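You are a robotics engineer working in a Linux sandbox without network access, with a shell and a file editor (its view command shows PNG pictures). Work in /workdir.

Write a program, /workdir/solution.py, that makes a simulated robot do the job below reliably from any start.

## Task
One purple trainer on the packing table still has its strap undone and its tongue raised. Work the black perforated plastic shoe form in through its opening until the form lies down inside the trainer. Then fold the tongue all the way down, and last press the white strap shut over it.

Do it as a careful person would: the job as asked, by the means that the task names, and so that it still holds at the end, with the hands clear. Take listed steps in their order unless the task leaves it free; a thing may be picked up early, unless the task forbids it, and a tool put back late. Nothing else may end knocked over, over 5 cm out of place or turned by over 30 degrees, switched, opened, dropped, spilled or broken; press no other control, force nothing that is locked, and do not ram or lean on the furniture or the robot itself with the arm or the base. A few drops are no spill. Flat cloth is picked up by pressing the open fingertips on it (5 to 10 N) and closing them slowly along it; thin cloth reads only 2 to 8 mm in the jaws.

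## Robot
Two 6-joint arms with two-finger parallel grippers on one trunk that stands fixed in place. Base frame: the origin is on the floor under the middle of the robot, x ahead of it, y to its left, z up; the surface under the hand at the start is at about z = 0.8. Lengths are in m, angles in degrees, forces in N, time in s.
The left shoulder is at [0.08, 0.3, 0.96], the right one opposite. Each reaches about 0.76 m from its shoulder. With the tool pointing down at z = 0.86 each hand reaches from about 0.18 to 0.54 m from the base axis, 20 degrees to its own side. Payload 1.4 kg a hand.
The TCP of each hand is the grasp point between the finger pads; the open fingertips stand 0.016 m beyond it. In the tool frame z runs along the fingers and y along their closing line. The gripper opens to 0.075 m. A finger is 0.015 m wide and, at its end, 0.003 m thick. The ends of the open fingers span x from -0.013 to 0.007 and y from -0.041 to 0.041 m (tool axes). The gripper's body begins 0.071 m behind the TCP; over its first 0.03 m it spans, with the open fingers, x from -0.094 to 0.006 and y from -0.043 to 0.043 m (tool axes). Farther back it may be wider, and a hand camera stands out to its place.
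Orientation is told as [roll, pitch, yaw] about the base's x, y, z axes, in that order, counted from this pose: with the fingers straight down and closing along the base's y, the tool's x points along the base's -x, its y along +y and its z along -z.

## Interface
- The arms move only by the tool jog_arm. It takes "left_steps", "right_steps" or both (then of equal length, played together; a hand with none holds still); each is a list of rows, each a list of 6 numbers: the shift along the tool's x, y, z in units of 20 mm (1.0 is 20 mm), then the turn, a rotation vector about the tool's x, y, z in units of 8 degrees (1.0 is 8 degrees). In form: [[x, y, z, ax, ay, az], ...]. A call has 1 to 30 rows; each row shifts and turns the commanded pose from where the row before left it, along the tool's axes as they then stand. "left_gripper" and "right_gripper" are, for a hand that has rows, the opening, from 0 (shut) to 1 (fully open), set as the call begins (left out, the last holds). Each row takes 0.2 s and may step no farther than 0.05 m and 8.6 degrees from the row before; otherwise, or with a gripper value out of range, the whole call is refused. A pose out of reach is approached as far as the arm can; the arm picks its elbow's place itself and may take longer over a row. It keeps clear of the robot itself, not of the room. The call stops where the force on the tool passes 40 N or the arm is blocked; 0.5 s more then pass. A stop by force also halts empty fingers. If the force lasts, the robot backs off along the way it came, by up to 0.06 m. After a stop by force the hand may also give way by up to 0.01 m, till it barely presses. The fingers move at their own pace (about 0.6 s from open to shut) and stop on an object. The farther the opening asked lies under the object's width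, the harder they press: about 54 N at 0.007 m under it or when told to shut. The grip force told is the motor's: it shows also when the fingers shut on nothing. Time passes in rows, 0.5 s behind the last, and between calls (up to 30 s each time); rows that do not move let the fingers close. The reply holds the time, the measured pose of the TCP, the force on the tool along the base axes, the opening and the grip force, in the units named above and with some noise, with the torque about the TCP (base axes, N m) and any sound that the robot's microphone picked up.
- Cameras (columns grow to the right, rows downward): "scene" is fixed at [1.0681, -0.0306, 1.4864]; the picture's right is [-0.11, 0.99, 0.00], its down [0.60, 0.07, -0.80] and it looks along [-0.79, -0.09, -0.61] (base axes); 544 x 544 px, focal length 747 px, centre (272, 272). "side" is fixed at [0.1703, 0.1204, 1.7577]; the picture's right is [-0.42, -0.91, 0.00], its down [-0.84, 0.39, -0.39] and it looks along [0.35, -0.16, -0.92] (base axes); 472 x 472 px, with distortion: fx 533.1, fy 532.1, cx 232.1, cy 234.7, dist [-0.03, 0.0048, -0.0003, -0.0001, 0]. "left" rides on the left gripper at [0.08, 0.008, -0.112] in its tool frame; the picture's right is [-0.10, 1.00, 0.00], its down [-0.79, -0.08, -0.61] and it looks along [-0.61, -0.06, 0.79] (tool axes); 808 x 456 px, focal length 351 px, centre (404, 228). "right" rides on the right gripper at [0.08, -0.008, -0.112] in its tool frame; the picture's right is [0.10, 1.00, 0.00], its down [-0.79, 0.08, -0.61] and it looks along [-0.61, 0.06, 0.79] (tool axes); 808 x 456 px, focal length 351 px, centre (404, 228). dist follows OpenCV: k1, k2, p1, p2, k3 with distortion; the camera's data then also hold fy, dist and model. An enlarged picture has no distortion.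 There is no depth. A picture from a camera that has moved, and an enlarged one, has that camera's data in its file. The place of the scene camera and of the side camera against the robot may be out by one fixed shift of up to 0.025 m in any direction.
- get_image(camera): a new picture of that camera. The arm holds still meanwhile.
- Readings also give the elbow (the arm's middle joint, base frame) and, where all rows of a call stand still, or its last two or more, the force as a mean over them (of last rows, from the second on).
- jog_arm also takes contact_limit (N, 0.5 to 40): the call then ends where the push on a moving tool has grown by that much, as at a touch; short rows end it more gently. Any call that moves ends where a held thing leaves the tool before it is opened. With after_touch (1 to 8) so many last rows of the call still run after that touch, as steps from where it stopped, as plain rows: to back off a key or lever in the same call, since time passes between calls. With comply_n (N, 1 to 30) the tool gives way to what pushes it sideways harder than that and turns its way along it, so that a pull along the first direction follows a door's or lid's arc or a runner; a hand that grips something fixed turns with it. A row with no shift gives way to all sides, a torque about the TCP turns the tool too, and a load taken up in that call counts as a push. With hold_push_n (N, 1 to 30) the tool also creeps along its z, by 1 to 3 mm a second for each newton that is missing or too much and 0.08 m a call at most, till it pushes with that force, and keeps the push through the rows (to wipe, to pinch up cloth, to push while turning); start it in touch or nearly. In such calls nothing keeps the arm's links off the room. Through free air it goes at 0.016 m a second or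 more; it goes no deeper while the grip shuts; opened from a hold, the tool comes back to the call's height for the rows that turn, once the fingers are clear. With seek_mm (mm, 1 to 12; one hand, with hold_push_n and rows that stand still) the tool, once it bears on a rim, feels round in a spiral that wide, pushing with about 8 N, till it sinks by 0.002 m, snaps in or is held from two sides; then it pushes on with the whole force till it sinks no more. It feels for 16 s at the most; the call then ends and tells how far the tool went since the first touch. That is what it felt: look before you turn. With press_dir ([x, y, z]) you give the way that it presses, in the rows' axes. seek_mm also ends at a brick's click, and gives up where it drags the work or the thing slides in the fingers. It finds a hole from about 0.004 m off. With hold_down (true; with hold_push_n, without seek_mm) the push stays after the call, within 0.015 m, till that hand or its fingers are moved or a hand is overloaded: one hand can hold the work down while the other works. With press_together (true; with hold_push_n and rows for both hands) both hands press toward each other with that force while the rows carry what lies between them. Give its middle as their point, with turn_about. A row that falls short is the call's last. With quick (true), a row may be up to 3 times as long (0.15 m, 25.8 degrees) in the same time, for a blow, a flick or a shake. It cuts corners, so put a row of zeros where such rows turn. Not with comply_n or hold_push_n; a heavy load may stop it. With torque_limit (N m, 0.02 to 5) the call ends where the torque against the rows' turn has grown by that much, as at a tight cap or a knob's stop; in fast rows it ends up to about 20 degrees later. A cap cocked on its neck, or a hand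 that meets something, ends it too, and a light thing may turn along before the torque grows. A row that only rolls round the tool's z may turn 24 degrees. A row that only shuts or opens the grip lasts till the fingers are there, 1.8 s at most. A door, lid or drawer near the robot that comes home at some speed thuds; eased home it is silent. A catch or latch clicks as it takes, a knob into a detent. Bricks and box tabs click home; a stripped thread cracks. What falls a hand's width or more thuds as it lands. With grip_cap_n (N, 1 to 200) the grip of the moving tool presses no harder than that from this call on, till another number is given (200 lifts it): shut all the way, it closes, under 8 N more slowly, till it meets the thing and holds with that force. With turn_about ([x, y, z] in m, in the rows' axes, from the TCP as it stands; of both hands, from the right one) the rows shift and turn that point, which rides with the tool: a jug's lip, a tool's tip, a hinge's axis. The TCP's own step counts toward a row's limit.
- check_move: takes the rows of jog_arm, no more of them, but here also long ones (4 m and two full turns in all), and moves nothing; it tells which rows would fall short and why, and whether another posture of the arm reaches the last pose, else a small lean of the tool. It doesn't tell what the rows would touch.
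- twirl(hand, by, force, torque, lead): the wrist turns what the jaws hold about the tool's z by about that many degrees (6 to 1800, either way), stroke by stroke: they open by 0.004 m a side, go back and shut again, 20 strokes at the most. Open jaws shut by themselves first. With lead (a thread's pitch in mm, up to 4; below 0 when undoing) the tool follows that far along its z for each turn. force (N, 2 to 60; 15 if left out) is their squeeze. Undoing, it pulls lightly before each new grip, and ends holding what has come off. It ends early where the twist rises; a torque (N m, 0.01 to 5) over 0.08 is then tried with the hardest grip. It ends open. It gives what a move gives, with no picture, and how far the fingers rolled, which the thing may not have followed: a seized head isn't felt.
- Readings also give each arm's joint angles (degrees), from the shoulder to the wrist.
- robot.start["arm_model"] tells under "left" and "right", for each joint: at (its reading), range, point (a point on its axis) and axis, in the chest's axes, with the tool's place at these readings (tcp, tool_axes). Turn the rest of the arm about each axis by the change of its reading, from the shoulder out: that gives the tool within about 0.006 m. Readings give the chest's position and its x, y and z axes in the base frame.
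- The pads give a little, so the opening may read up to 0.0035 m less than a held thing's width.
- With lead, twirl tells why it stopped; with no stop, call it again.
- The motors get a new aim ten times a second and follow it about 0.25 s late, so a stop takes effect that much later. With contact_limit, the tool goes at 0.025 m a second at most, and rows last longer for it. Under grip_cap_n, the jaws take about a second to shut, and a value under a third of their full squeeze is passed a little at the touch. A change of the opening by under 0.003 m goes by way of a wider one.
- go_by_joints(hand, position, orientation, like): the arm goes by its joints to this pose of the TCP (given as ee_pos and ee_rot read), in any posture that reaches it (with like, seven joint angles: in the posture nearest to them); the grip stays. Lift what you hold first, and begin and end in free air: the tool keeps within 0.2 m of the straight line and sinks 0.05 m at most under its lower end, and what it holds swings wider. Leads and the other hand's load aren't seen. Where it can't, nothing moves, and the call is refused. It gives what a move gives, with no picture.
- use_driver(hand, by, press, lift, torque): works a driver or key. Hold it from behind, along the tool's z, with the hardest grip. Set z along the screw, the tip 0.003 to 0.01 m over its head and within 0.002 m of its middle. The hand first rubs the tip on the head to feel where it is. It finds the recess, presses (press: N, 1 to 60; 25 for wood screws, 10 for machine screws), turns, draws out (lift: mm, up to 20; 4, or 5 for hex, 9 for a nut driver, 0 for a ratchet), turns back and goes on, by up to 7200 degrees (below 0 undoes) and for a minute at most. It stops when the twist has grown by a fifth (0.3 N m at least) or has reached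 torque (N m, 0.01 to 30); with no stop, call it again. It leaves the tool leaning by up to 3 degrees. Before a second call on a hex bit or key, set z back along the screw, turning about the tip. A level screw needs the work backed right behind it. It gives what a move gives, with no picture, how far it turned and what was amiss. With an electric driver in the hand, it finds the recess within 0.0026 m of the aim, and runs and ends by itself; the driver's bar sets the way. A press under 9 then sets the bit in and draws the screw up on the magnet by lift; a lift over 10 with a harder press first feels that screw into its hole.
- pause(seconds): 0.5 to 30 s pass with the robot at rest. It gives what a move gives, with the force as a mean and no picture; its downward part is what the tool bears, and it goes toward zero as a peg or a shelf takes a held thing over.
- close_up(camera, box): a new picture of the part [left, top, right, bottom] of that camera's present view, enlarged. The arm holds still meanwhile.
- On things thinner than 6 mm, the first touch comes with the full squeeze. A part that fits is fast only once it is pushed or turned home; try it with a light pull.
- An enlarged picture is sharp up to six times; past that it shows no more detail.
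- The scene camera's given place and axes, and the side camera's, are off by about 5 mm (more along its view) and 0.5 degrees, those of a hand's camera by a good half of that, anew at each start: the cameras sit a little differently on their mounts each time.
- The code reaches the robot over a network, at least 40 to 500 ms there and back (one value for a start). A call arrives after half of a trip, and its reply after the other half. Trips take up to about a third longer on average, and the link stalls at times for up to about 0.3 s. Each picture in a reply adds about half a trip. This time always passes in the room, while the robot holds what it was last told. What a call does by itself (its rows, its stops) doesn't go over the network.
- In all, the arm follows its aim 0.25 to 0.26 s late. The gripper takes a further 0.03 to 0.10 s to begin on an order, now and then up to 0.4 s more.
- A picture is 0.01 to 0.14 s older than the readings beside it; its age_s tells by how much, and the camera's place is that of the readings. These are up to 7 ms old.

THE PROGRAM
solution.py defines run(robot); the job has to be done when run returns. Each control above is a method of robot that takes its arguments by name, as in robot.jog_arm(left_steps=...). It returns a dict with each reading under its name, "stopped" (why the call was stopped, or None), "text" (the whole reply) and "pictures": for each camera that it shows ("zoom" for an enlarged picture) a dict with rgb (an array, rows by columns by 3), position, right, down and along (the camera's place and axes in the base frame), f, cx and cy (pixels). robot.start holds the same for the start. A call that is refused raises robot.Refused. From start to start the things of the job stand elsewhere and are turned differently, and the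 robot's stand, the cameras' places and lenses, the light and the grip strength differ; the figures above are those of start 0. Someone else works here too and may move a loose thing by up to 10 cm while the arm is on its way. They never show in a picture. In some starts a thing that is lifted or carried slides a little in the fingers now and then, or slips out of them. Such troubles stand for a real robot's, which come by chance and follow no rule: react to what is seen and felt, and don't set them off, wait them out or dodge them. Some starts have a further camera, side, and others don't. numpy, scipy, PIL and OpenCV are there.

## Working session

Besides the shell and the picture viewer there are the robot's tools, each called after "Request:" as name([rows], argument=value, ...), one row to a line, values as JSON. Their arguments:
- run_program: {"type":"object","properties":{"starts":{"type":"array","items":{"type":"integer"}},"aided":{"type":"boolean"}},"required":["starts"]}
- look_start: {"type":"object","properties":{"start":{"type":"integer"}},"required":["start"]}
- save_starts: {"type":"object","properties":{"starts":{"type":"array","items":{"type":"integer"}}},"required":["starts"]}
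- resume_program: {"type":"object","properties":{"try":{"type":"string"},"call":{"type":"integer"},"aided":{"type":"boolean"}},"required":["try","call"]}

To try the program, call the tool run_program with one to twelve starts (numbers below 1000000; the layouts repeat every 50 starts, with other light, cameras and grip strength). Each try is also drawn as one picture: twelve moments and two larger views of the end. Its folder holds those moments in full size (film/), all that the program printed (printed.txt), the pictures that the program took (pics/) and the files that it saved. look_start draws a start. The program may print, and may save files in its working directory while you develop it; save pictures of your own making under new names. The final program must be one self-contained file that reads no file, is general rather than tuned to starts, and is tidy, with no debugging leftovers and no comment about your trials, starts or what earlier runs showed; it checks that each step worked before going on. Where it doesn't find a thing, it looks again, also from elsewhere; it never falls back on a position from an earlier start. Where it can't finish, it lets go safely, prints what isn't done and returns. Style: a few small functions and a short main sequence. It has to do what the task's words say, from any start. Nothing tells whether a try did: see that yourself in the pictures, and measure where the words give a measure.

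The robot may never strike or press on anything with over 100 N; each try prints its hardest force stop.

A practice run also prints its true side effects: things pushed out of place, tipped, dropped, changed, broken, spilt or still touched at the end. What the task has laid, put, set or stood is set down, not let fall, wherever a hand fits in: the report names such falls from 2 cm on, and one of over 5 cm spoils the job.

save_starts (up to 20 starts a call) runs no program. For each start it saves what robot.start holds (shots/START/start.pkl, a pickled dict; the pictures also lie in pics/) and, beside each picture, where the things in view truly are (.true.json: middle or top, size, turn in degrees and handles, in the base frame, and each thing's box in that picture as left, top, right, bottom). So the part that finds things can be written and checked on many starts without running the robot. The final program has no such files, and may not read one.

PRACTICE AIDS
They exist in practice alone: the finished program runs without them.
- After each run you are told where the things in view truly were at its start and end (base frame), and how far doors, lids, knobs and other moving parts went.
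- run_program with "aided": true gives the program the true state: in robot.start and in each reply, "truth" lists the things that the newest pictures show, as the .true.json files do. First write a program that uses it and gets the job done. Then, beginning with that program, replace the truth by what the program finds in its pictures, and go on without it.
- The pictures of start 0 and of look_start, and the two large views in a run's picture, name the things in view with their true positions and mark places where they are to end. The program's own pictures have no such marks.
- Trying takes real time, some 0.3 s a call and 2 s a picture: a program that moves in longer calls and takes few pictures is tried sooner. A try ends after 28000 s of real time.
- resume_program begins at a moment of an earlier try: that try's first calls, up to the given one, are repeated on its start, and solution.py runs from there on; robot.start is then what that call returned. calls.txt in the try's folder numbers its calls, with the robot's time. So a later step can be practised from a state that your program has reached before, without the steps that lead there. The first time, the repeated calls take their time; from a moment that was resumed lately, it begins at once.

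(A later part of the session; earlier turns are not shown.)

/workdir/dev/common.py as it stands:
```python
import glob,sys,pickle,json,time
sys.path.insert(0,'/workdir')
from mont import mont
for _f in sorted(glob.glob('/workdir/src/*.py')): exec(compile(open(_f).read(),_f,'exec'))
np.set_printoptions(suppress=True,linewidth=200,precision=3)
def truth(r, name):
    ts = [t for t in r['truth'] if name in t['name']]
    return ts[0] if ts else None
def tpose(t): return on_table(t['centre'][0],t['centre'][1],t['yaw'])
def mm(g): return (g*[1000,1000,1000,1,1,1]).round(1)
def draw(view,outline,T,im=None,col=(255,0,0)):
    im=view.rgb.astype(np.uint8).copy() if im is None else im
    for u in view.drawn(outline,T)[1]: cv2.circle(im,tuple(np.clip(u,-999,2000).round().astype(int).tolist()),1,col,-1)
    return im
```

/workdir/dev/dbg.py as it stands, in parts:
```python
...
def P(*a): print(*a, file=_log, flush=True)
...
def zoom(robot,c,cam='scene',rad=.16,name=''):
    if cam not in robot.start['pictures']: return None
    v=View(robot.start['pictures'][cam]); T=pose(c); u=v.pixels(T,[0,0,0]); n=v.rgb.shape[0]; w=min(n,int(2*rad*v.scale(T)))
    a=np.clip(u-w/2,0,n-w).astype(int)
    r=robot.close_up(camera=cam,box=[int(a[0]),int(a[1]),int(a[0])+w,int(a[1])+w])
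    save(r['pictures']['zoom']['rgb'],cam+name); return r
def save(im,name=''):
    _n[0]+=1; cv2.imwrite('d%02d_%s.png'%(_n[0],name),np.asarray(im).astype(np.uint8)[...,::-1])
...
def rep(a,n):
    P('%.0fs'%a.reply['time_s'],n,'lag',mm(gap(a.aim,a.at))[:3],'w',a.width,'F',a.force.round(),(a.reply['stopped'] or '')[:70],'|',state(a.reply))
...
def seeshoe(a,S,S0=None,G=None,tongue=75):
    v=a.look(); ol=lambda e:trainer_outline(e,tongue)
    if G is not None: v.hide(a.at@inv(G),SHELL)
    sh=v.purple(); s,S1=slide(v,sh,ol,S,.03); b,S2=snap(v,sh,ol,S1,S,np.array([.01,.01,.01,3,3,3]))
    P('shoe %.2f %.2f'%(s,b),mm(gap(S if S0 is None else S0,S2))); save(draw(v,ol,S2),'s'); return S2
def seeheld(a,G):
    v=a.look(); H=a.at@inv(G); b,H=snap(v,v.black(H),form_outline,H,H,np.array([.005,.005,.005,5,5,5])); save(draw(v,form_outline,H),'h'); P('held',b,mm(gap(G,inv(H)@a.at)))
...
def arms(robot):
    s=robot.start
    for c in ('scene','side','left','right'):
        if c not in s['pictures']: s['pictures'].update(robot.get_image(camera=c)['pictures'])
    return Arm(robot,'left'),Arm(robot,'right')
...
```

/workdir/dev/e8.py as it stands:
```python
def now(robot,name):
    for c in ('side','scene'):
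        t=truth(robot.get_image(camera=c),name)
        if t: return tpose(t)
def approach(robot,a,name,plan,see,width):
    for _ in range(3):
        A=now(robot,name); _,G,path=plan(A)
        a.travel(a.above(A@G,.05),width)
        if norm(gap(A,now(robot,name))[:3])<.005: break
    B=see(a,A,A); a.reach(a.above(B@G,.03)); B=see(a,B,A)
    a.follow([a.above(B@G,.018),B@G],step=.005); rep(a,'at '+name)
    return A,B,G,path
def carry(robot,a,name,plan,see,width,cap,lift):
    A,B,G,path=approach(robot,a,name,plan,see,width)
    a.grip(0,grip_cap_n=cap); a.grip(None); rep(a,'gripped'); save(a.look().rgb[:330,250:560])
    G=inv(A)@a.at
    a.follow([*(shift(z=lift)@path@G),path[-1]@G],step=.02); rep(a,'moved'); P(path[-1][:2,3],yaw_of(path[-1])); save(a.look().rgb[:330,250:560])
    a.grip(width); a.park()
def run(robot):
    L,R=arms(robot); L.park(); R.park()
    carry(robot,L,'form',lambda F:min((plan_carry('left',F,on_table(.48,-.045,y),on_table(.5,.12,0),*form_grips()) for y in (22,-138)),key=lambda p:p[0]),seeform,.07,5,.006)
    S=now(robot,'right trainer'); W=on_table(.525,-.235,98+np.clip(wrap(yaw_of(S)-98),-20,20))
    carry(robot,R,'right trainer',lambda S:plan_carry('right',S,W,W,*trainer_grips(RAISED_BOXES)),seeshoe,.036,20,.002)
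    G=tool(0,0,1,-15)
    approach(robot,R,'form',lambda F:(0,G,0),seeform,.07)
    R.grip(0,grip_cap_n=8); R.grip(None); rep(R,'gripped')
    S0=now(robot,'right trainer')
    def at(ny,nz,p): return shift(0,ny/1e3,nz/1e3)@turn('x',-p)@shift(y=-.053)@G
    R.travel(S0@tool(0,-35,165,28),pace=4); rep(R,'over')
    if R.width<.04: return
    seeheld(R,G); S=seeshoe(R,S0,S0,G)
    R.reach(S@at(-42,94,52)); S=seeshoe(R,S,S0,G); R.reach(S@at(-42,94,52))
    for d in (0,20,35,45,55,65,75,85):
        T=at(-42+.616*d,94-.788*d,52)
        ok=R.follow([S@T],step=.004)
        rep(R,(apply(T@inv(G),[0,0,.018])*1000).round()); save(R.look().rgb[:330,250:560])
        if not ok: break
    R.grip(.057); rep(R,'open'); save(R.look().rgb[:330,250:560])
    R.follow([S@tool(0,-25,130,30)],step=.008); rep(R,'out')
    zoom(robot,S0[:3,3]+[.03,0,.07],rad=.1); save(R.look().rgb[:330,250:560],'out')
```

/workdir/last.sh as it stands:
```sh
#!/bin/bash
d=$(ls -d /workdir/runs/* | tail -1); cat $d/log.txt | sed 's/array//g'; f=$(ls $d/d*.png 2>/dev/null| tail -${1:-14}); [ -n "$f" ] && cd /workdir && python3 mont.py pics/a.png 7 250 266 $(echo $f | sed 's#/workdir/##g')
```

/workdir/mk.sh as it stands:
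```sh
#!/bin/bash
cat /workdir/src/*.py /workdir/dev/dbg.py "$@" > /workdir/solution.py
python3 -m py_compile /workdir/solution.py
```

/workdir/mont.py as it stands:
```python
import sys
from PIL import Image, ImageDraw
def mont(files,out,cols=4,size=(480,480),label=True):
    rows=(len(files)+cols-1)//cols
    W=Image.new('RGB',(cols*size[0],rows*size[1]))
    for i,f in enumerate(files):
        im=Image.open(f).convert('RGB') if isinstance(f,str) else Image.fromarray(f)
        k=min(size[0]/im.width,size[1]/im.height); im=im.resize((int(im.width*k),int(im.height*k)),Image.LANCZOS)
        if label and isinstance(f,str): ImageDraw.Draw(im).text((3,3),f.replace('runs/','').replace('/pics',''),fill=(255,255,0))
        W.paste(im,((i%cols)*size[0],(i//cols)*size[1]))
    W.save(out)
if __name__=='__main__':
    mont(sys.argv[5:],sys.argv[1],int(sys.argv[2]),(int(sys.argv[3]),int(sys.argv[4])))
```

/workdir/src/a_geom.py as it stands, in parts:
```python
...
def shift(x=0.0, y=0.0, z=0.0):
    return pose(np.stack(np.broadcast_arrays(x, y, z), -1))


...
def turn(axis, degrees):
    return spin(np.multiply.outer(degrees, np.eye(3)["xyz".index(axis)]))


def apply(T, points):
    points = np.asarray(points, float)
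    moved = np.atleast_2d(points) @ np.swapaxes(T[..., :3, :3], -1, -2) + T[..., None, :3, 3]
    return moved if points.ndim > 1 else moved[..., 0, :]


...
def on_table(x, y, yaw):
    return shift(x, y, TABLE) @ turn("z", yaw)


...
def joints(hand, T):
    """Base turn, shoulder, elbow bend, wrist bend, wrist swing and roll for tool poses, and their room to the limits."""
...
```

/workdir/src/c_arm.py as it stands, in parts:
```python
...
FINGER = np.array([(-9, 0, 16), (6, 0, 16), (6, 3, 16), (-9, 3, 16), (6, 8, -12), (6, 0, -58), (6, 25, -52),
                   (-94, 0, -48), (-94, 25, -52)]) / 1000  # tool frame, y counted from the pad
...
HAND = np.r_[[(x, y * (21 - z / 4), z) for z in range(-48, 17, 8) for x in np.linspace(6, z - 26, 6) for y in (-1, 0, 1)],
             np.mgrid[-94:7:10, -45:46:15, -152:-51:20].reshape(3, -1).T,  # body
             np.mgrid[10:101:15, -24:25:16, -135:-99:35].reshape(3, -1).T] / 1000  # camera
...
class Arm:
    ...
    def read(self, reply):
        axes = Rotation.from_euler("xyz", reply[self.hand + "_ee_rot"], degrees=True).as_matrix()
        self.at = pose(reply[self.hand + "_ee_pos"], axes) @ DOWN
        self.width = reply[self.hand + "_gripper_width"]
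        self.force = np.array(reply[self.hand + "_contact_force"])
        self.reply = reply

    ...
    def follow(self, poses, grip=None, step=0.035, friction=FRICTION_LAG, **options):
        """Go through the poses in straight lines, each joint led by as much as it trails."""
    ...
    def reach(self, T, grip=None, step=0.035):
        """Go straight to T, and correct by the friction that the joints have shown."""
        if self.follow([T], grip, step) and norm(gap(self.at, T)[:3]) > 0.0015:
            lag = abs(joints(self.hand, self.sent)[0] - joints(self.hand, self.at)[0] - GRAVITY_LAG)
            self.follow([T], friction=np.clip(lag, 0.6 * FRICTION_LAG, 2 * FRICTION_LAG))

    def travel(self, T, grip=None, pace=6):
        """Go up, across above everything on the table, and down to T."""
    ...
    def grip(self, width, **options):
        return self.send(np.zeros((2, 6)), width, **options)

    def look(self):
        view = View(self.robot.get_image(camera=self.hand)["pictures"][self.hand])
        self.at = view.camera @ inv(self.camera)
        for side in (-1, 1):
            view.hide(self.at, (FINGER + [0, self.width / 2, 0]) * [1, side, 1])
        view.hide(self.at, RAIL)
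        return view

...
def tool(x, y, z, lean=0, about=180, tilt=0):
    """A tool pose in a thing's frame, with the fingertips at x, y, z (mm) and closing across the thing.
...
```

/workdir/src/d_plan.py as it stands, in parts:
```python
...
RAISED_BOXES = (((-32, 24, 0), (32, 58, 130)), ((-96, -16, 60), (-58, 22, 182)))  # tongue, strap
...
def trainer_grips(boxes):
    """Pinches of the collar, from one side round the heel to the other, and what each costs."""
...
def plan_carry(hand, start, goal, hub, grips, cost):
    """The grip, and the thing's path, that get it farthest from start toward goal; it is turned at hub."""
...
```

View /workdir/start0/pics/000_scene.png

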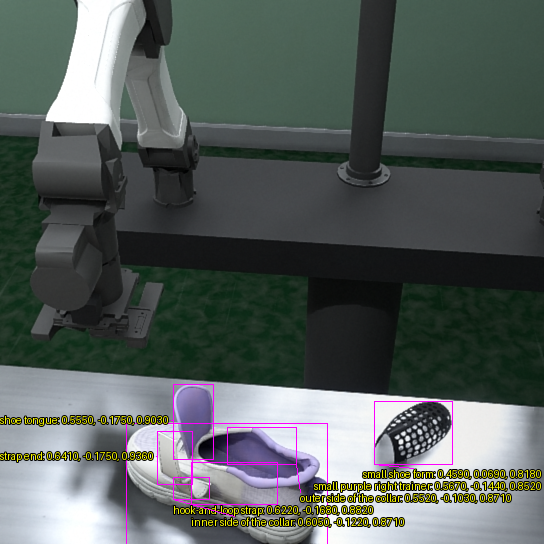

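View /workdir/start0/pics/000_right.png

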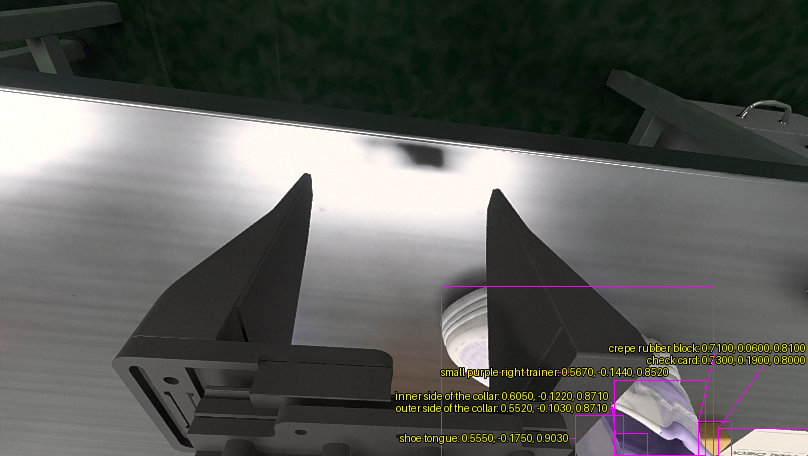

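```bash
cd /workdir && cat shots/0/pics/*scene.true.json; ls runs; ls pics | head -80
```

```text
{"time_s": 0.0, "things": [{"name": "small shoe form", "centre": [0.459, 0.069, 0.818], "size": [0.054, 0.106, 0.037], "yaw": 46.0, "tilt": 0, "foot_top_z": [0.799, 0.836], "box": [374, 401, 452, 464]}, {"name": "small purple right trainer", "centre": [0.567, -0.144, 0.852], "size": [0.085, 0.231, 0.105], "yaw": 160.0, "tilt": 0, "foot_top_z": [0.799, 0.904], "box": [126, 423, 327, 544]}, {"name": "shoe tongue", "centre": [0.555, -0.175, 0.903], "handles": [[0.552, -0.184, 0.927]], "moves": "turns", "axis": [0.94, -0.35, 0.0], "pivot": [0.556, -0.172, 0.866], "now": 75.0, "shut_open": [0.0, 75.0], "box": [173, 384, 213, 459]}, {"name": "hook-and-loop strap", "centre": [0.622, -0.168, 0.882], "handles": [[0.628, -0.17, 0.9]], "moves": "turns", "axis": [0.35, 0.94, 0.0], "pivot": [0.602, -0.16, 0.86], "now": 88.0, "shut_open": [0.0, 88.0], "box": [173, 477, 209, 499]}, {"name": "outer side of the collar", "centre": [0.552, -0.103, 0.871], "moves": "turns", "axis": [-0.43, -0.9, -0.09], "pivot": [0.545, -0.107, 0.856], "now": -0.0, "shut_open": [0.0, 28.0], "box": [227, 427, 296, 464]}, {"name": "inner side of the collar", "centre": [0.605, -0.122, 0.871], "moves": "turns", "axis": [0.26, 0.96, 0.09], "pivot": [0.607, -0.13, 0.856], "now": -0.0, "shut_open": [0.0, 28.0], "box": [191, 462, 277, 504]}, {"name": "strap end", "centre": [0.641, -0.175, 0.936], "moves": "turns", "axis": [0.35, 0.94, 0.0], "pivot": [0.628, -0.17, 0.908], "now": 70.4, "shut_open": [0.0, 70.0], "box": [157, 431, 192, 484]}, {"name": "check card", "centre": [0.73, 0.19, 0.8], "size": [0.105, 0.074, 0.0], "yaw": -88.0, "tilt": 0, "foot_top_z": [0.799, 0.8]}, {"name": "outer side of the collar", "centre":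 [0.765, -0.379, 0.871], "moves": "turns", "axis": [-0.98, -0.16, 0.09], "pivot": [0.771, -0.374, 0.856], "now": -0.0, "shut_open": [0.0, 28.0]}, {"name": "inner side of the collar", "centre": [0.77, -0.435, 0.871], "moves": "turns", "axis": [1.0, -0.02, -0.09], "pivot": [0.776, -0.439, 0.856], "now": -0.0, "shut_open": [0.0, 28.0]}, {"name": "crepe rubber block", "centre": [0.71, 0.06, 0.81], "size": [0.06, 0.04, 0.022], "yaw": -78.0, "tilt": 0, "foot_top_z": [0.799, 0.821]}, {"name": "strap end", "centre": [0.802, -0.373, 0.869], "moves": "turns", "axis": [1.0, 0.07, 0.0], "pivot": [0.804, -0.396, 0.89], "now": -0.0, "shut_open": [0.0, 70.0]}, {"name": "shoe tongue", "centre": [0.797, -0.405, 0.879], "handles": [[0.776, -0.406, 0.894]], "moves": "turns", "axis": [-0.07, 1.0, 0.0], "pivot": [0.831, -0.402, 0.866], "now": -0.0, "shut_open": [0.0, 75.0]}, {"name": "small purple left trainer", "centre": [0.801, -0.405, 0.852], "size": [0.085, 0.231, 0.104], "yaw": -86.0, "tilt": 0, "foot_top_z": [0.799, 0.904]}, {"name": "hook-and-loop strap", "centre": [0.805, -0.422, 0.883], "handles": [[0.804, -0.404, 0.89]], "moves": "turns", "axis": [1.0, 0.07, 0.0], "pivot": [0.807, -0.443, 0.86], "now": -0.0, "shut_open": [0.0, 88.0]}, {"name": "top drawer", "centre": [0.662, 0.58, 0.661], "handles": [[0.48, 0.58, 0.687]], "moves": "slides", "axis": [-1.0, 0.0, 0.0], "now": 0.0, "shut_open": [0.0, 0.415]}]}002_start0
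002_start13
002_start19
002_start2
003_start10
004_start1
004_start11
004_start14
004_start16
004_start17
004_start3
004_start4
004_start5
004_start7
005_start11
006_start11
007_start11
008_start11
009_start11
009_start2
009_start6
010_start11
011_start11
012_start11
013_start17
014_start17
015_start11
016_start11
017_start11
017_start18
a.png
b.png
m_scene.png
m_side.png
```

```bash
cd /workdir && python3 - <<'E'
s=open('dev/e8.py').read()
open('dev/lib.py','w').write(s[:s.index('def run(robot)')])
E
cat > dev/e9.py <<'E'
def run(robot):
    L,R=arms(robot)
    W=on_table(.495,-.22,-80)
    carry(robot,R,'right trainer',lambda S:plan_carry('right',S,W,W,*trainer_grips(RAISED_BOXES)),seeshoe,.036,20,.002)
    G=tool(0,-2,6,45,0)
    approach(robot,R,'form',lambda F:(0,G,0),seeform,.07)
    R.grip(0,grip_cap_n=6); R.grip(None); rep(R,'gripped')
    S0=now(robot,'right trainer')
    R.travel(S0@tool(0,-65,165,12,0),pace=4); rep(R,'over')
    if R.width<.04: return
    seeheld(R,G); S=seeshoe(R,S0,S0,G)
    R.reach(S@tool(0,-58,138,3,0)); S=seeshoe(R,S,S0,G); R.reach(S@tool(0,-58,135,0,0)); rep(R,'ready')
    P(repr(S))
    for d in (.3,.6,.8,1):
        ok=R.follow([S@tool(0,-58+31*d,135-45*d,0,0)],step=.004)
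        rep(R,d); save(R.look().rgb[:330,250:560])
        if not ok: break
    zoom(robot,S0[:3,3]+[-.03,0,.07],rad=.1);zoom(robot,S0[:3,3]+[-.03,0,.07],'side',rad=.1)
    R.grip(.057); rep(R,'open'); save(R.look().rgb[:330,250:560])
    R.follow([S@tool(0,-49,130,0,0)],step=.008); rep(R,'out')
    zoom(robot,S0[:3,3]+[-.03,0,.07],rad=.1); save(R.look().rgb[:330,250:560],'out')
E
./mk.sh dev/lib.py dev/e9.py
```

```text
(no output)
```

Request:
resume_program(try="005_start11", call=21, aided=true)

```text
start 11: the program crashed; ended at 78 s after 34 calls; force stops 0; side effects: shoe p was pushed out of place; picture: runs/018_start11/film.png
truly, at the start (base frame, m): small shoe form middle [0.529, 0.102, 0.818], turned 89.0 degrees; small purple right trainer middle [0.565, -0.19, 0.852], turned -90.0 degrees; shoe tongue middle [0.598, -0.191, 0.903], turned to 75.0 degrees (shut 0.0, open 75.0); hook-and-loop strap middle [0.568, -0.131, 0.882], turned to 88.0 degrees (shut 0.0, open 88.0); outer side of the collar middle [0.531, -0.219, 0.871], turned to -0.0 degrees (shut 0.0, open 28.0); inner side of the collar middle [0.531, -0.162, 0.871], turned to -0.0 degrees (shut 0.0, open 28.0); strap end middle [0.569, -0.11, 0.936], turned to 70.4 degrees (shut 0.0, open 70.0); check card middle [0.78, 0.19, 0.8], turned -88.0 degrees; crepe rubber block middle [0.76, 0.06, 0.81], turned -78.0 degrees
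truly, at the end (base frame, m): small shoe form middle [0.507, 0.038, 0.818], turned -49.0 degrees; small purple right trainer middle [0.487, -0.214, 0.852], turned -74.0 degrees; shoe tongue middle [0.519, -0.205, 0.903], turned to 75.0 degrees (shut 0.0, open 75.0); hook-and-loop strap middle [0.473, -0.156, 0.882], turned to 88.0 degrees (shut 0.0, open 88.0); strap end middle [0.468, -0.136, 0.936], turned to 70.4 degrees (shut 0.0, open 70.0); inner side of the collar middle [0.447, -0.197, 0.871], turned to -0.0 degrees (shut 0.0, open 28.0); crepe rubber block middle [0.76, 0.06, 0.81], turned -78.0 degrees; outer side of the collar middle [0.463, -0.251, 0.871], turned to -0.0 degrees (shut 0.0, open 28.0); check card middle [0.78, 0.19, 0.8], turned -88.0 degrees; nail brush middle [0.88, 0.07, 0.816], turned -10.0 degrees
truly, parts that move: shoe tongue turns from 0 (shut) to 75 (open) degrees: 75 at the start, 75 to 75 on the way, 75 at the end; hook-and-loop strap turns from 0 (shut) to 88 (open) degrees: 88 at the start, 87.9 to 88 on the way, 88 at the end; outer side of the collar turns from 0 (shut) to 28 (open) degrees: -0 at the start, -0 to -0 on the way, -0 at the end; inner side of the collar turns from 0 (shut) to 28 (open) degrees: -0 at the start, -0 to -0 on the way, -0 at the end; strap end turns from 0 (shut) to 70 (open) degrees: 70.4 at the start, 70.4 to 70.4 on the way, 70.4 at the end; outer side of the collar turns from 0 (shut) to 28 (open) degrees: -0 at the start, -0 to -0 on the way, -0 at the end; strap end turns from 0 (shut) to 70 (open) degrees: 70.4 at the start, 70.4 to 70.4 on the way, 70.4 at the end; outer side of the collar turns from 0 (shut) to 28 (open) degrees: -0 at the start, -0 to -0 on the way, -0 at the end
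Traceback (most recent call last):
  File "solution.py", line 519, in run
    seeheld(R,G); S=seeshoe(R,S0,S0,G)
                    ~~~~~~~^^^^^^^^^^^
  File "solution.py", line 479, in seeshoe
    sh=v.purple(); s,S1=slide(v,sh,ol,S,.03); b,S2=snap(v,sh,ol,S1,S,np.array([.01,.01,.01,3,3,3]))
                        ~~~~~^^^^^^^^^^^^^^^
  File "solution.py", line 249, in slide
    inside, outside = (sample(shade, at + side * step * out + offsets) for side in (-1.2, 1.2))
    ^^^^^^^^^^^^^^^
  File "solution.py", line 249, in <genexpr>
    inside, outside = (sample(shade, at + side * step * out + offsets) for side in (-1.2, 1.2))
                       ~~~~~~^^^^^^^^^^^^^^^^^^^^^^^^^^^^^^^^^^^^^^^^^
  File "solution.py", line 240, in sample
    return np.array([cv2.remap(layer, spots.astype(np.float32), None, cv2.INTER_LINEAR, borderValue=np.nan) for layer in shade])
                     ~~~~~~~~~^^^^^^^^^^^^^^^^^^^^^^^^^^^^^^^^^^^^^^^^^^^^^^^^^^^^^^^^^^^^^^^^^^^^^^^^^^^^^
cv2.error: OpenCV(4.12.0) /io/opencv/modules/imgproc/src/imgwarp.cpp:1703: error: (-215:Assertion failed) !_map1.empty() in function 'remap'
```

```bash
cd /workdir && ./last.sh
```

```text
shoe 0.67 0.79 [-3.5  2.   1.8  0.2  0.2  1.2]
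shoe 0.69 0.75 [-3.9  3.6  1.9  0.5  0.4  1.3]
45s at right trainer lag [ 2.5 -1.5  4.5] w 0.036 F [-6. -2. -0.]  | shoe [0.565, -0.19, 0.852] -90.0 t0 form [-223.  -72.   18.] y38 t0 [0.799, 0.836]
48s gripped lag [ 1.5 -4.1  1.5] w 0.007 F [-2.  0.  1.]  | shoe [0.564, -0.19, 0.86] -89.0 t15 form [-224.  -67.   18.] y37 t0 [0.799, 0.836]
52s moved lag [-0.8 -5.2  0.1] w 0.007 F [-5. -0.  0.]  | shoe [0.492, -0.224, 0.861] -80.0 t15 form [-253.   46.   18.] y28 t0 [0.799, 0.836]
[ 0.495 -0.22 ] -80.0
form 0.64 0.92 [-0.5 -1.4  2.8  1.6 -2.1  1.5]
form 0.77 0.71 [-0.7  0.6  3.5 -0.6 -1.9  1.8]
73s at form lag [ 1.5 -0.9  3.3] w 0.07 F [-3. -2.  1.]  | shoe [0.487, -0.214, 0.852] -74.0 t0 form [-236.   74.   18.] y22 t0 [0.799, 0.836]
76s gripped lag [ 1.8 -0.4  3. ] w 0.0518 F [-3. -2.  1.]  | shoe [0.487, -0.214, 0.852] -74.0 t0 form [-233.   77.   18.] y24 t0 [0.799, 0.836]
78s over lag [0. 0. 0.] w 0.041 F [-2. -1.  2.] stopped in row 4 (right hand): the held thing left the tool; the comma | shoe [0.487, -0.214, 0.852] -74.0 t0 form [-237.   89.   18.] y25 t0 [0.799, 0.836]
held 0.10204081632653061 [-3.3 -0.5 -0.1  0.  -0.6 -2. ]
```

View /workdir/pics/a.png

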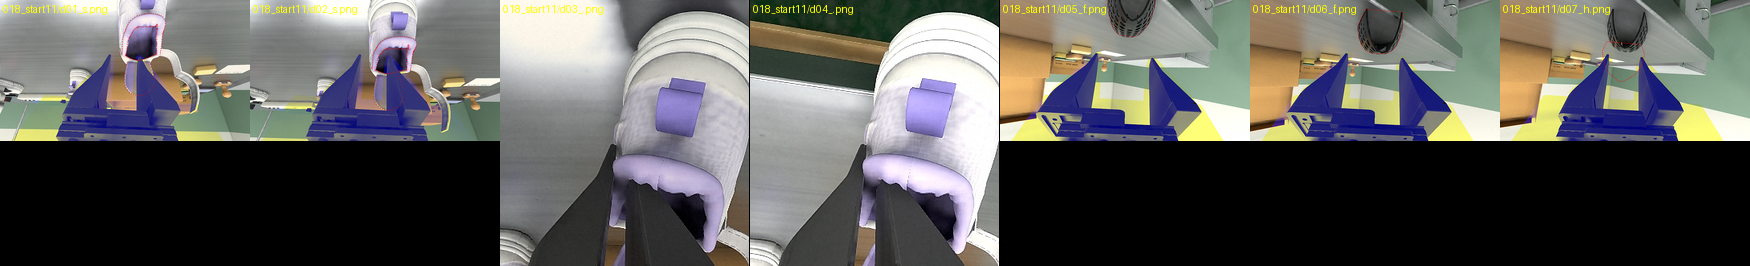

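```bash
cd /workdir && cut -c1-150 runs/018_start11/calls.txt | tail -36
```

```text
20 33.2 s jog_arm
21 33.3 s close_up
22 33.5 s get_image
23 33.8 s get_image
24 34.0 s get_image
25 34.2 s get_image
26 34.4 s get_image
27 40.2 s jog_arm
28 40.3 s get_image
29 40.5 s get_image
30 41.6 s jog_arm
31 42.5 s jog_arm
32 42.6 s get_image
33 44.6 s jog_arm
34 47.2 s jog_arm
35 48.3 s jog_arm
36 48.4 s get_image
37 51.5 s jog_arm
38 51.7 s get_image
39 53.0 s jog_arm
40 58.9 s jog_arm
41 59.0 s get_image
42 65.7 s jog_arm
43 68.2 s jog_arm
44 68.3 s get_image
45 68.5 s get_image
46 69.5 s jog_arm
47 70.4 s jog_arm
48 70.5 s get_image
49 72.7 s jog_arm
50 75.0 s jog_arm
51 76.0 s jog_arm
52 76.1 s get_image
53 77.5 s jog_arm
54 77.6 s get_image
55 77.9 s get_image
```

```bash
cd /workdir && python3 - <<'E'
s=open('dev/e9.py').read()
a=s.index("    W=on_table"); b=s.index("    G=tool")
s=s[:a]+s[b:]
s=s.replace("    R.grip(0,grip_cap_n=6)","""    A=R.aim
    for dz in (3,6,9,12):
        R.follow([shift(z=-dz/1e3)@A]); rep(R,'down %d z=%.1f'%(dz,R.at[2,3]*1e3))
    R.follow([R.at]); rep(R,'z=%.1f'%(R.at[2,3]*1e3))
    R.grip(0,grip_cap_n=6)""").replace("R.width<.04","R.width<.045")
open('dev/e9.py','w').write(s)
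E
./mk.sh dev/lib.py dev/e9.py
```

```text
(no output)
```

Request:
resume_program(try="018_start11", call=40, aided=true)

```text
start 11: the program ran to its end; ended at 108 s after 45 calls; force stops 0; side effects: shoe p was pushed out of place; picture: runs/019_start11/film.png
truly, at the start (base frame, m): small shoe form middle [0.529, 0.102, 0.818], turned 89.0 degrees; small purple right trainer middle [0.565, -0.19, 0.852], turned -90.0 degrees; shoe tongue middle [0.598, -0.191, 0.903], turned to 75.0 degrees (shut 0.0, open 75.0); hook-and-loop strap middle [0.568, -0.131, 0.882], turned to 88.0 degrees (shut 0.0, open 88.0); outer side of the collar middle [0.531, -0.219, 0.871], turned to -0.0 degrees (shut 0.0, open 28.0); inner side of the collar middle [0.531, -0.162, 0.871], turned to -0.0 degrees (shut 0.0, open 28.0); strap end middle [0.569, -0.11, 0.936], turned to 70.4 degrees (shut 0.0, open 70.0); check card middle [0.78, 0.19, 0.8], turned -88.0 degrees; crepe rubber block middle [0.76, 0.06, 0.81], turned -78.0 degrees
truly, at the end (base frame, m): small shoe form middle [0.456, -0.226, 0.901], turned -79.0 degrees; small purple right trainer middle [0.487, -0.213, 0.852], turned -74.0 degrees; shoe tongue middle [0.519, -0.205, 0.903], turned to 75.0 degrees (shut 0.0, open 75.0); hook-and-loop strap middle [0.473, -0.155, 0.882], turned to 88.0 degrees (shut 0.0, open 88.0); inner side of the collar middle [0.447, -0.196, 0.871], turned to -0.0 degrees (shut 0.0, open 28.0); outer side of the collar middle [0.463, -0.25, 0.871], turned to -0.0 degrees (shut 0.0, open 28.0); strap end middle [0.468, -0.136, 0.936], turned to 70.4 degrees (shut 0.0, open 70.0); outer side of the collar middle [0.815, -0.379, 0.871], turned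 to -0.0 degrees (shut 0.0, open 28.0); inner side of the collar middle [0.82, -0.435, 0.871], turned to -0.0 degrees (shut 0.0, open 28.0)
truly, parts that move: shoe tongue turns from 0 (shut) to 75 (open) degrees: 75 at the start, 75 to 75 on the way, 75 at the end; hook-and-loop strap turns from 0 (shut) to 88 (open) degrees: 88 at the start, 87.9 to 88 on the way, 88 at the end; outer side of the collar turns from 0 (shut) to 28 (open) degrees: -0 at the start, -0 to -0 on the way, -0 at the end; inner side of the collar turns from 0 (shut) to 28 (open) degrees: -0 at the start, -0 to -0 on the way, -0 at the end; strap end turns from 0 (shut) to 70 (open) degrees: 70.4 at the start, 70.4 to 70.4 on the way, 70.4 at the end; outer side of the collar turns from 0 (shut) to 28 (open) degrees: -0 at the start, -0 to -0 on the way, -0 at the end; strap end turns from 0 (shut) to 70 (open) degrees: 70.4 at the start, 70.4 to 70.4 on the way, 70.4 at the end; outer side of the collar turns from 0 (shut) to 28 (open) degrees: -0 at the start, -0 to -0 on the way, -0 at the end
```

```bash
cd /workdir && ./last.sh
```

```text
form 0.70 0.80 [-0.4  1.2  3.8  0.2 -0.2  1.5]
form 0.79 0.69 [-0.4 -0.4  3.4  1.2  3.   1.5]
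74s at form lag [-4.1  1.5  1.9] w 0.07 F [-4. -2.  2.]  | shoe [0.487, -0.214, 0.852] -74.0 t0 form [-236.   74.   18.] y22 t0 [0.799, 0.836]
74s down 3 z=821.8 lag [-2.8  2.1  5.1] w 0.07 F [-5. -3.  3.]  | shoe [0.487, -0.214, 0.852] -74.0 t0 form [-236.   74.   18.] y22 t0 [0.799, 0.836]
75s down 6 z=821.2 lag [-1.6  2.4  7.5] w 0.07 F [-5. -3.  5.]  | shoe [0.487, -0.214, 0.852] -74.0 t0 form [-236.   74.   18.] y22 t0 [0.799, 0.836]
76s down 9 z=820.6 lag [-1.   3.   9.9] w 0.07 F [-7. -4.  6.]  | shoe [0.487, -0.214, 0.852] -74.0 t0 form [-236.   74.   18.] y22 t0 [0.799, 0.836]
77s down 12 z=820.6 lag [-0.3  3.7 12.9] w 0.07 F [-3. -2.  7.]  | shoe [0.487, -0.214, 0.852] -74.0 t0 form [-236.   74.   18.] y22 t0 [0.799, 0.836]
78s z=821.5 lag [0.  1.5 0.9] w 0.07 F [-1. -0.  3.]  | shoe [0.487, -0.214, 0.852] -74.0 t0 form [-236.   74.   18.] y22 t0 [0.799, 0.836]
82s gripped lag [0.1 2.5 1.4] w 0.0518 F [ 1. -0. -0.]  | shoe [0.487, -0.214, 0.852] -74.0 t0 form [-238.   74.   18.] y21 t1 [0.799, 0.837]
91s over lag [-2.4 -1.2 -2.1] w 0.0517 F [-1.  1.  0.]  | shoe [0.487, -0.214, 0.852] -74.0 t0 form [ -1. -62. 170.] y0 t33 [0.925, 1.015]
held 0.6666666666666666 [-0.1  4.   2.4  1.1  3.3  0. ]
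shoe 0.47 0.86 [-2.5  0.7  3.4  0.3  0.5  2.2]
shoe 0.48 0.81 [-4.4  2.1  3.5 -0.1  1.1  2.5]
96s ready lag [-2.9  0.8 -3.7] w 0.0517 F [-6. -2. -2.]  | shoe [0.487, -0.214, 0.852] -74.0 t0 form [ -2. -54. 142.] y2 t46 [0.89, 0.993]
([[ 0.317,  0.948,  0.019,  0.483],
       [-0.948,  0.317,  0.002, -0.212],
       [-0.005, -0.019,  1.   ,  0.803],
       [ 0.   ,  0.   ,  0.   ,  1.   ]])
97s 0.3 lag [-2.8  0.1 -4.1] w 0.0517 F [-6. -2. -2.]  | shoe [0.487, -0.214, 0.852] -74.0 t0 form [ -1. -44. 127.] y2 t46 [0.876, 0.979]
99s 0.6 lag [-2.4 -1.2 -3.4] w 0.0517 F [-9. -3. -2.]  | shoe [0.487, -0.214, 0.852] -74.0 t0 form [ -0. -36. 116.] y2 t40 [0.868, 0.965] ci 0.6
100s 0.8 lag [-2.5 -1.4 -3.8] w 0.0513 F [-4. -2. -0.]  | shoe [0.487, -0.214, 0.852] -74.0 t0 form [  1. -34. 110.] y1 t23 [0.872, 0.949] ci 2.2
102s 1 lag [-4.4 -1.9 -1.6] w 0.0511 F [-8. -2. -0.]  | shoe [0.487, -0.214, 0.852] -74.0 t0 form [ -0. -33. 106.] y1 t8 [0.88, 0.932] co 0.4 ci 3.7
105s open lag [-4.7 -3.2 -1.3] w 0.0581 F [-1.  0.  0.]  | shoe [0.487, -0.213, 0.852] -74.0 t0 form [  4. -32. 101.] y-3 t17 [0.865, 0.936]
108s out lag [-4.2 -1.3 -2.6] w 0.0569 F [-6. -1. -4.]  | shoe [0.487, -0.213, 0.852] -74.0 t0 form [  4. -33. 101.] y-5 t16 [0.867, 0.935]
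```

View /workdir/pics/a.png

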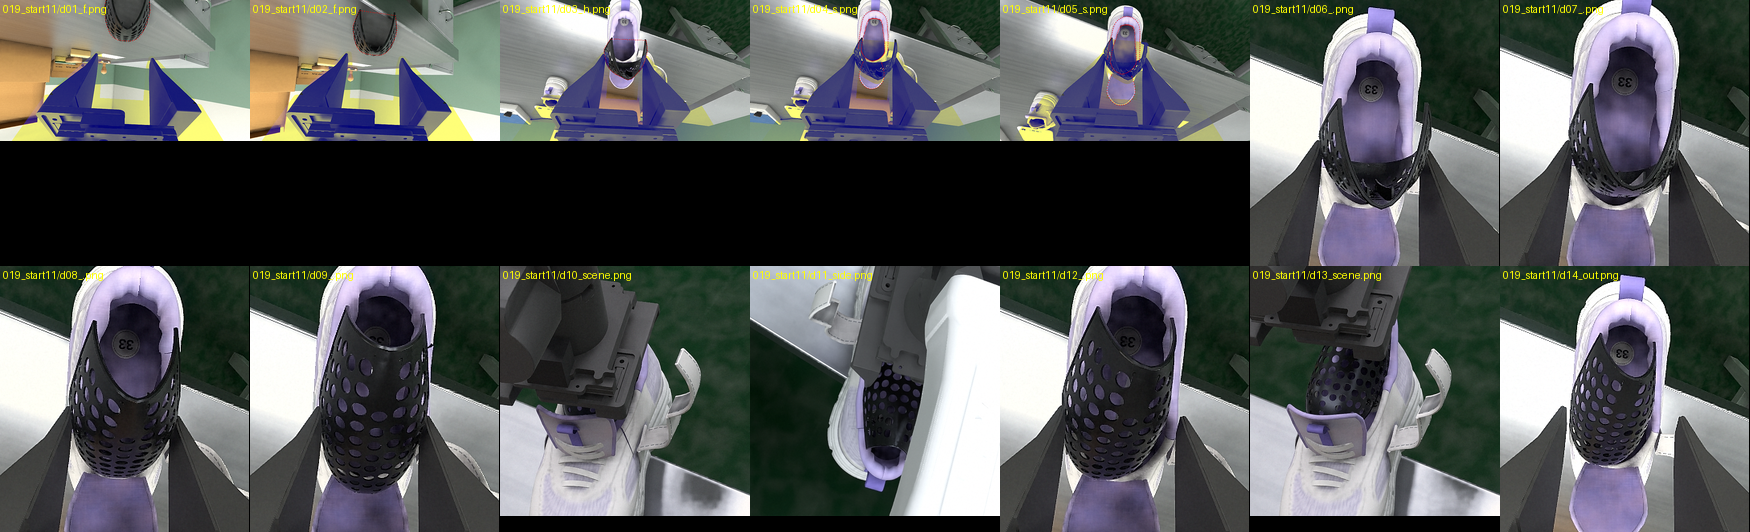

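```bash
cd /workdir && cat > dev/t5.py <<'E'
exec(open('dev/common.py').read())
for lam in (30,44):
  G=tool(0,7,6,-lam)
  print('lam',lam,'lowest hand',apply(G,HAND)[:,2].min(), apply(G,FINGER)[[0,1,7]]*1000)
  for x,y in ((.48,-.045),(.47,0),(.47,-.1),(.5,-.1),(.47,-.3)):
    yaw=np.arange(-180,180,5); q,room=joints('right',on_table(x,y,yaw)@G)
    print(x,y,yaw[room>5], q[room.argmax()], room.max())
for x,y in ((.525,-.235),(.5,-.235),(.48,-.235)):
  for T,n in ((tool(0,-28,92,25),'in'),(tool(0,-45,170,15),'look'),(tool(0,-20,150,10),'top'),(tool(0,-20,150,0),'top0'),(tool(0,-45,55,15),'down'),(tool(0,-60,55,0),'down0')):
    yaw=np.arange(-80,280,10); q,room=joints('right',on_table(x,y,yaw)@T)
    print(x,y,n,yaw[room>5])
E
python3 dev/t5.py; cat runs/017_start11/calls.txt | cut -c1-60 | paste - - - - | head -20; head -12 runs/017_start11/log.txt
```

```text
lam 30 lowest hand 0.0020000000000000018 [[  -0.       0.938    2.5  ]
 [   0.      13.928   10.   ]
 [  -0.    -104.674   15.426]]
0.48 -0.045 [-150 -145 -140 -135 -130 -125 -120    0    5   10   15   20   25   30   35] [ 17.079  58.695  49.904  73.087  29.957 -86.628] 28.613136244152685
0.47 0 [-140 -135 -130 -125 -120 -115    5   10   15   20   25   30] [ 49.921  61.108  45.193  73.653 -30.     90.091] 27.90850722341196
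0.47 -0.1 [-165 -160 -155 -150 -145 -140 -135 -130 -125 -120   -5    0    5   10   15   20   25   30   35] [ 10.723  50.945  64.819  66.702  29.908 -85.064] 32.93579753094727
0.5 -0.1 [-160 -155 -150 -145 -140 -135 -130 -125   -5    0    5   10   15   20   25   30] [ 38.855  57.228  52.755  72.24  -29.925  85.551] 29.459609504775557
0.47 -0.3 [-180 -175 -170 -165 -160 -155 -150 -145  -35  -30  -25  -20  -15  -10   -5    0    5   10   15   20   25  155  160  165  170  175] [ 16.97   42.949  79.852  61.207 -29.756  81.965] 36.03537001197854
lam 44 lowest hand -0.008993463659199476 [[  -0.       1.965    1.137]
 [   0.      12.755   11.557]
 [  -0.    -103.637  -11.871]]
0.48 -0.045 [-145 -140 -135 -130 -125 -120 -115    0    5   10   15   20   25] [ 48.976  61.914  52.089  69.827 -43.867  84.48 ] 31.872735056511473
0.47 0 [-135 -130 -125 -120 -115    5   10   15   20   25   30] [ 19.04   63.382  49.1    68.445  43.992 -88.666] 29.333814040513275
0.47 -0.1 [-155 -150 -145 -140 -135 -130 -125 -120   -5    0    5   10   15   20   25   30] [ 45.102  54.629  66.725  63.555 -43.781  82.925] 35.07473510875808
0.5 -0.1 [-155 -150 -145 -140 -135 -130 -125   -5    0    5   10   15   20] [  6.419  59.505  56.922  67.025  43.892 -85.027] 32.97274514177188
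0.47 -0.3 [-180 -175 -170 -165 -160 -155 -150 -145  -35  -30  -25  -20  -15  -10   -5    0    5   10  170  175] [-21.023  49.827  76.573  64.062  42.988 -74.847] 37.63792250047409
0.525 -0.235 in [ 10  20  30  40  50  60  70  80  90 100 110 120 130 140 150 160 170 180 190]
0.525 -0.235 look []
0.525 -0.235 top []
0.525 -0.235 top0 []
0.525 -0.235 down [-10   0  10  20  30  40  50  60  70  80  90 100 110 120 130 140 150 160 170 180 190 200 210]
0.525 -0.235 down0 [-20 -10   0  10  20 180 190 200 210 220]
0.5 -0.235 in [  0  10  20  30  40  50  60  70  80  90 100 110 120 130 140 150 160 170 180 190 200]
0.5 -0.235 look []
0.5 -0.235 top []
0.5 -0.235 top0 [-20]
0.5 -0.235 down [-10   0  10  20  30  40  50  60  70  80  90 100 110 120 130 140 150 160 170 180 190 200 210]
0.5 -0.235 down0 [-20 -10   0  10  20  30 160 170 180 190 200 210 220]
0.48 -0.235 in [-10   0  10  20  30  40  50  60  70  80  90 100 110 120 130 140 150 160 170 180 190 200]
0.48 -0.235 look [ 50  60  70  80  90 100 110 120 130 140 150]
0.48 -0.235 top [ 20  30  40  50  60  70  80  90 100 110 120 130 140 150 160 170]
0.48 -0.235 top0 [-20 -10   0 200 210]
0.48 -0.235 down [-10   0  10  20  30  40  50  60  70  80  90 100 110 120 130 140 150 160 170 180 190 200 210]
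0.48 -0.235 down0 [-20 -10   0  10  20  30  40  50 150 160 170 180 190 200 210 220]
1 5.7 s jog_arm	2 11.3 s jog_arm	3 11.5 s get_image	4 18.2 s jog_arm
5 20.3 s jog_arm	6 20.4 s get_image	7 20.6 s get_image	8 21.6 s jog_arm
9 22.5 s jog_arm	10 22.6 s get_image	11 24.8 s jog_arm	12 27.1 s jog_arm
13 28.1 s jog_arm	14 28.2 s get_image	15 34.8 s jog_arm	16 34.9 s get_image
17 36.3 s jog_arm	18 42.9 s jog_arm	19 47.2 s jog_arm	20 47.3 s get_image
21 47.5 s get_image	22 54.3 s jog_arm	23 55.9 s jog_arm	24 56.1 s get_image
25 56.3 s get_image	26 57.3 s jog_arm	27 57.4 s get_image	28 59.4 s jog_arm
29 62.2 s jog_arm	30 63.3 s jog_arm	31 63.4 s get_image	32 70.2 s jog_arm
33 71.8 s jog_arm	34 71.9 s get_image	35 74.1 s jog_arm	36 81.0 s jog_arm
37 84.0 s jog_arm	38 84.1 s get_image	39 90.9 s jog_arm	40 93.9 s jog_arm
41 94.0 s get_image	42 94.2 s get_image	43 95.3 s jog_arm	44 96.2 s jog_arm
45 96.3 s get_image	46 98.5 s jog_arm	47 100.7 s jog_arm	48 101.8 s jog_arm
49 101.9 s get_image	50 108.7 s jog_arm	51 111.1 s jog_arm	52 111.2 s get_image
53 111.5 s get_image	54 112.7 s jog_arm	55 113.5 s jog_arm	56 113.7 s get_image
57 114.7 s jog_arm	58 115.5 s jog_arm	59 116.4 s jog_arm	60 116.5 s get_image
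61 118.2 s jog_arm	62 118.3 s get_image	63 119.9 s jog_arm	64 120.0 s get_image
65 121.3 s jog_arm	66 121.5 s get_image	67 123.0 s jog_arm	68 123.1 s get_image
69 124.7 s jog_arm	70 124.8 s get_image	71 126.5 s jog_arm	72 126.7 s get_image
73 128.8 s jog_arm	74 128.9 s get_image	75 130.1 s jog_arm	76 130.2 s get_image
77 132.5 s jog_arm	78 132.7 s close_up	79 132.9 s get_image	
form 0.80 1.00 [-0.2  2.5 -1.   0.4  0.8  0.5]
form 0.95 0.96 [1.4 2.7 0.1 1.2 1.8 0.8]
25s at form lag [-0.2  0.9  0.7] w 0.07 F [-7.  2. -0.]  | shoe [0.565, -0.19, 0.852] -90.0 t0 form [-292.  -36.   18.] y179 t0 [0.799, 0.836]
28s gripped lag [1.1 0.6 0.3] w 0.0509 F [ 0. -1.  1.]  | shoe [0.565, -0.19, 0.852] -90.0 t0 form [-292.  -35.   18.] y179 t0 [0.799, 0.836]
35s moved lag [0.2 0.2 3.1] w 0.0509 F [ 1. -0.  2.]  | shoe [0.565, -0.19, 0.852] -90.0 t0 form [-141.  -83.   20.] y112 t2 [0.8, 0.84]
[ 0.48  -0.045] 22.0
shoe 0.90 0.77 [ 4.6  3.5  4.2  1.2 -0.8  1.7]
shoe 0.81 0.75 [ 4.6  0.8  4.   1.4 -0.8  1.3]
59s at right trainer lag [ 1.8 -0.1  6.1] w 0.036 F [-4.  1.  0.]  | shoe [0.565, -0.19, 0.852] -90.0 t0 form [-141.  -84.   18.] y112 t0 [0.799, 0.836]
63s gripped lag [4.6 6.4 8.9] w 0.0158 F [ 3. -0.  4.]  | shoe [0.571, -0.214, 0.852] -107.0 t0 form [-131. -134.   18.] y129 t0 [0.799, 0.836]
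72s moved lag [-4.9 -3.9  0.8] w 0.014 F [-0. -0.  1.]  | shoe [0.503, -0.225, 0.852] 102.0 t0 form [177. -15.  18.] y-80 t0 [0.799, 0.836]
[ 0.525 -0.235] 118.00000000000001
```

```bash
cd /workdir && cat >> dev/lib.py <<'E'
def pic(R,n=''): save(R.look().rgb[:330,250:560],n)
def zz(robot,S,cams=('scene','side')):
    for c in cams: zoom(robot,apply(S,[0,-.02,.08]),c,rad=.11)
def pick(robot,R,G,cap):
    approach(robot,R,'form',lambda F:(0,G,0),seeform,.07)
    A=R.aim
    R.follow([shift(z=-.008)@A],step=.004); rep(R,'down z=%.1f'%(R.at[2,3]*1e3))
    R.follow([shift(z=R.at[2,3]-A[2,3]-.001)@A]); rep(R,'z=%.1f'%(R.at[2,3]*1e3))
    R.grip(0,grip_cap_n=cap); R.grip(None); rep(R,'gripped'); pic(R)
E
cat > dev/e10.py <<'E'
def run(robot):
    L,R=arms(robot)
    G=tool(0,0,4,-35)
    pick(robot,R,G,8)
    S0=now(robot,'right trainer')
    def at(cy,p,d): return shift(0,cy/1e3,.083)@turn('x',-p)@shift(y=-d/1e3)@G
    R.travel(S0@tool(0,-35,165,30),pace=4); rep(R,'over')
    if R.width<.045: return
    seeheld(R,G); S=seeshoe(R,S0,S0,G)
    R.reach(S@at(-30,65,62)); S=seeshoe(R,S,S0,G); R.reach(S@at(-30,65,62)); P(repr(S))
    for d in (40,28,20,12,6):
        ok=R.follow([S@at(-30,65,d)],step=.004)
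        rep(R,d); pic(R)
        if not ok: break
    R.grip(.058); rep(R,'open'); pic(R)
    R.follow([S@at(-30,65,45)],step=.008); rep(R,'out')
    zz(robot,S0); pic(R)
E
./mk.sh dev/lib.py dev/e10.py
```

```text
(no output)
```

Request:
resume_program(try="017_start11", call=39, aided=true)

```text
start 11: the program ran to its end; ended at 132 s after 43 calls; force stops 0; side effects: shoe p was pushed out of place; picture: runs/020_start11/film.png
truly, at the start (base frame, m): small shoe form middle [0.529, 0.102, 0.818], turned 89.0 degrees; small purple right trainer middle [0.565, -0.19, 0.852], turned -90.0 degrees; shoe tongue middle [0.598, -0.191, 0.903], turned to 75.0 degrees (shut 0.0, open 75.0); hook-and-loop strap middle [0.568, -0.131, 0.882], turned to 88.0 degrees (shut 0.0, open 88.0); outer side of the collar middle [0.531, -0.219, 0.871], turned to -0.0 degrees (shut 0.0, open 28.0); inner side of the collar middle [0.531, -0.162, 0.871], turned to -0.0 degrees (shut 0.0, open 28.0); strap end middle [0.569, -0.11, 0.936], turned to 70.4 degrees (shut 0.0, open 70.0); check card middle [0.78, 0.19, 0.8], turned -88.0 degrees; crepe rubber block middle [0.76, 0.06, 0.81], turned -78.0 degrees
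truly, at the end (base frame, m): small shoe form middle [0.524, -0.222, 0.907], turned 102.0 degrees; small purple right trainer middle [0.503, -0.226, 0.852], turned 102.0 degrees; shoe tongue middle [0.471, -0.232, 0.903], turned to 75.0 degrees (shut 0.0, open 75.0); hook-and-loop strap middle [0.513, -0.285, 0.882], turned to 88.0 degrees (shut 0.0, open 88.0); inner side of the collar middle [0.542, -0.247, 0.871], turned to 5.6 degrees (shut 0.0, open 28.0); outer side of the collar middle [0.53, -0.189, 0.871], turned to 6.1 degrees (shut 0.0, open 28.0); strap end middle [0.517, -0.305, 0.936], turned to 70.4 degrees (shut 0.0, open 70.0); outer side of the collar middle [0.815, -0.379, 0.871], turned to -0.0 degrees (shut 0.0, open 28.0); strap end middle [0.852, -0.373, 0.869], turned to -0.0 degrees (shut 0.0, open 70.0); inner side of the collar middle [0.82, -0.435, 0.871], turned to -0.0 degrees (shut 0.0, open 28.0); shoe tongue middle [0.847, -0.405, 0.879], turned to -0.0 degrees (shut 0.0, open 75.0); small purple left trainer middle [0.851, -0.405, 0.852], turned -86.0 degrees; crepe rubber block middle [0.76, 0.06, 0.81], turned -78.0 degrees; hook-and-loop strap middle [0.855, -0.422, 0.883], turned to -0.0 degrees (shut 0.0, open 88.0); shoe box middle [0.91, -0.16, 0.855], turned -180.0 degrees
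truly, parts that move: shoe tongue turns from 0 (shut) to 75 (open) degrees: 75 at the start, 75 to 75 on the way, 75 at the end; hook-and-loop strap turns from 0 (shut) to 88 (open) degrees: 88 at the start, 88 to 88 on the way, 88 at the end; outer side of the collar turns from 0 (shut) to 28 (open) degrees: -0 at the start, -0 to -0 on the way, -0 at the end; inner side of the collar turns from 0 (shut) to 28 (open) degrees: -0 at the start, -0 to 5.6 on the way, 5.6 at the end; strap end turns from 0 (shut) to 70 (open) degrees: 70.4 at the start, 70.4 to 70.4 on the way, 70.4 at the end; outer side of the collar turns from 0 (shut) to 28 (open) degrees: -0 at the start, -0 to -0 on the way, -0 at the end; strap end turns from 0 (shut) to 70 (open) degrees: 70.4 at the start, 70.4 to 70.4 on the way, 70.4 at the end; outer side of the collar turns from 0 (shut) to 28 (open) degrees: -0 at the start, -0 to -0 on the way, -0 at the end
```

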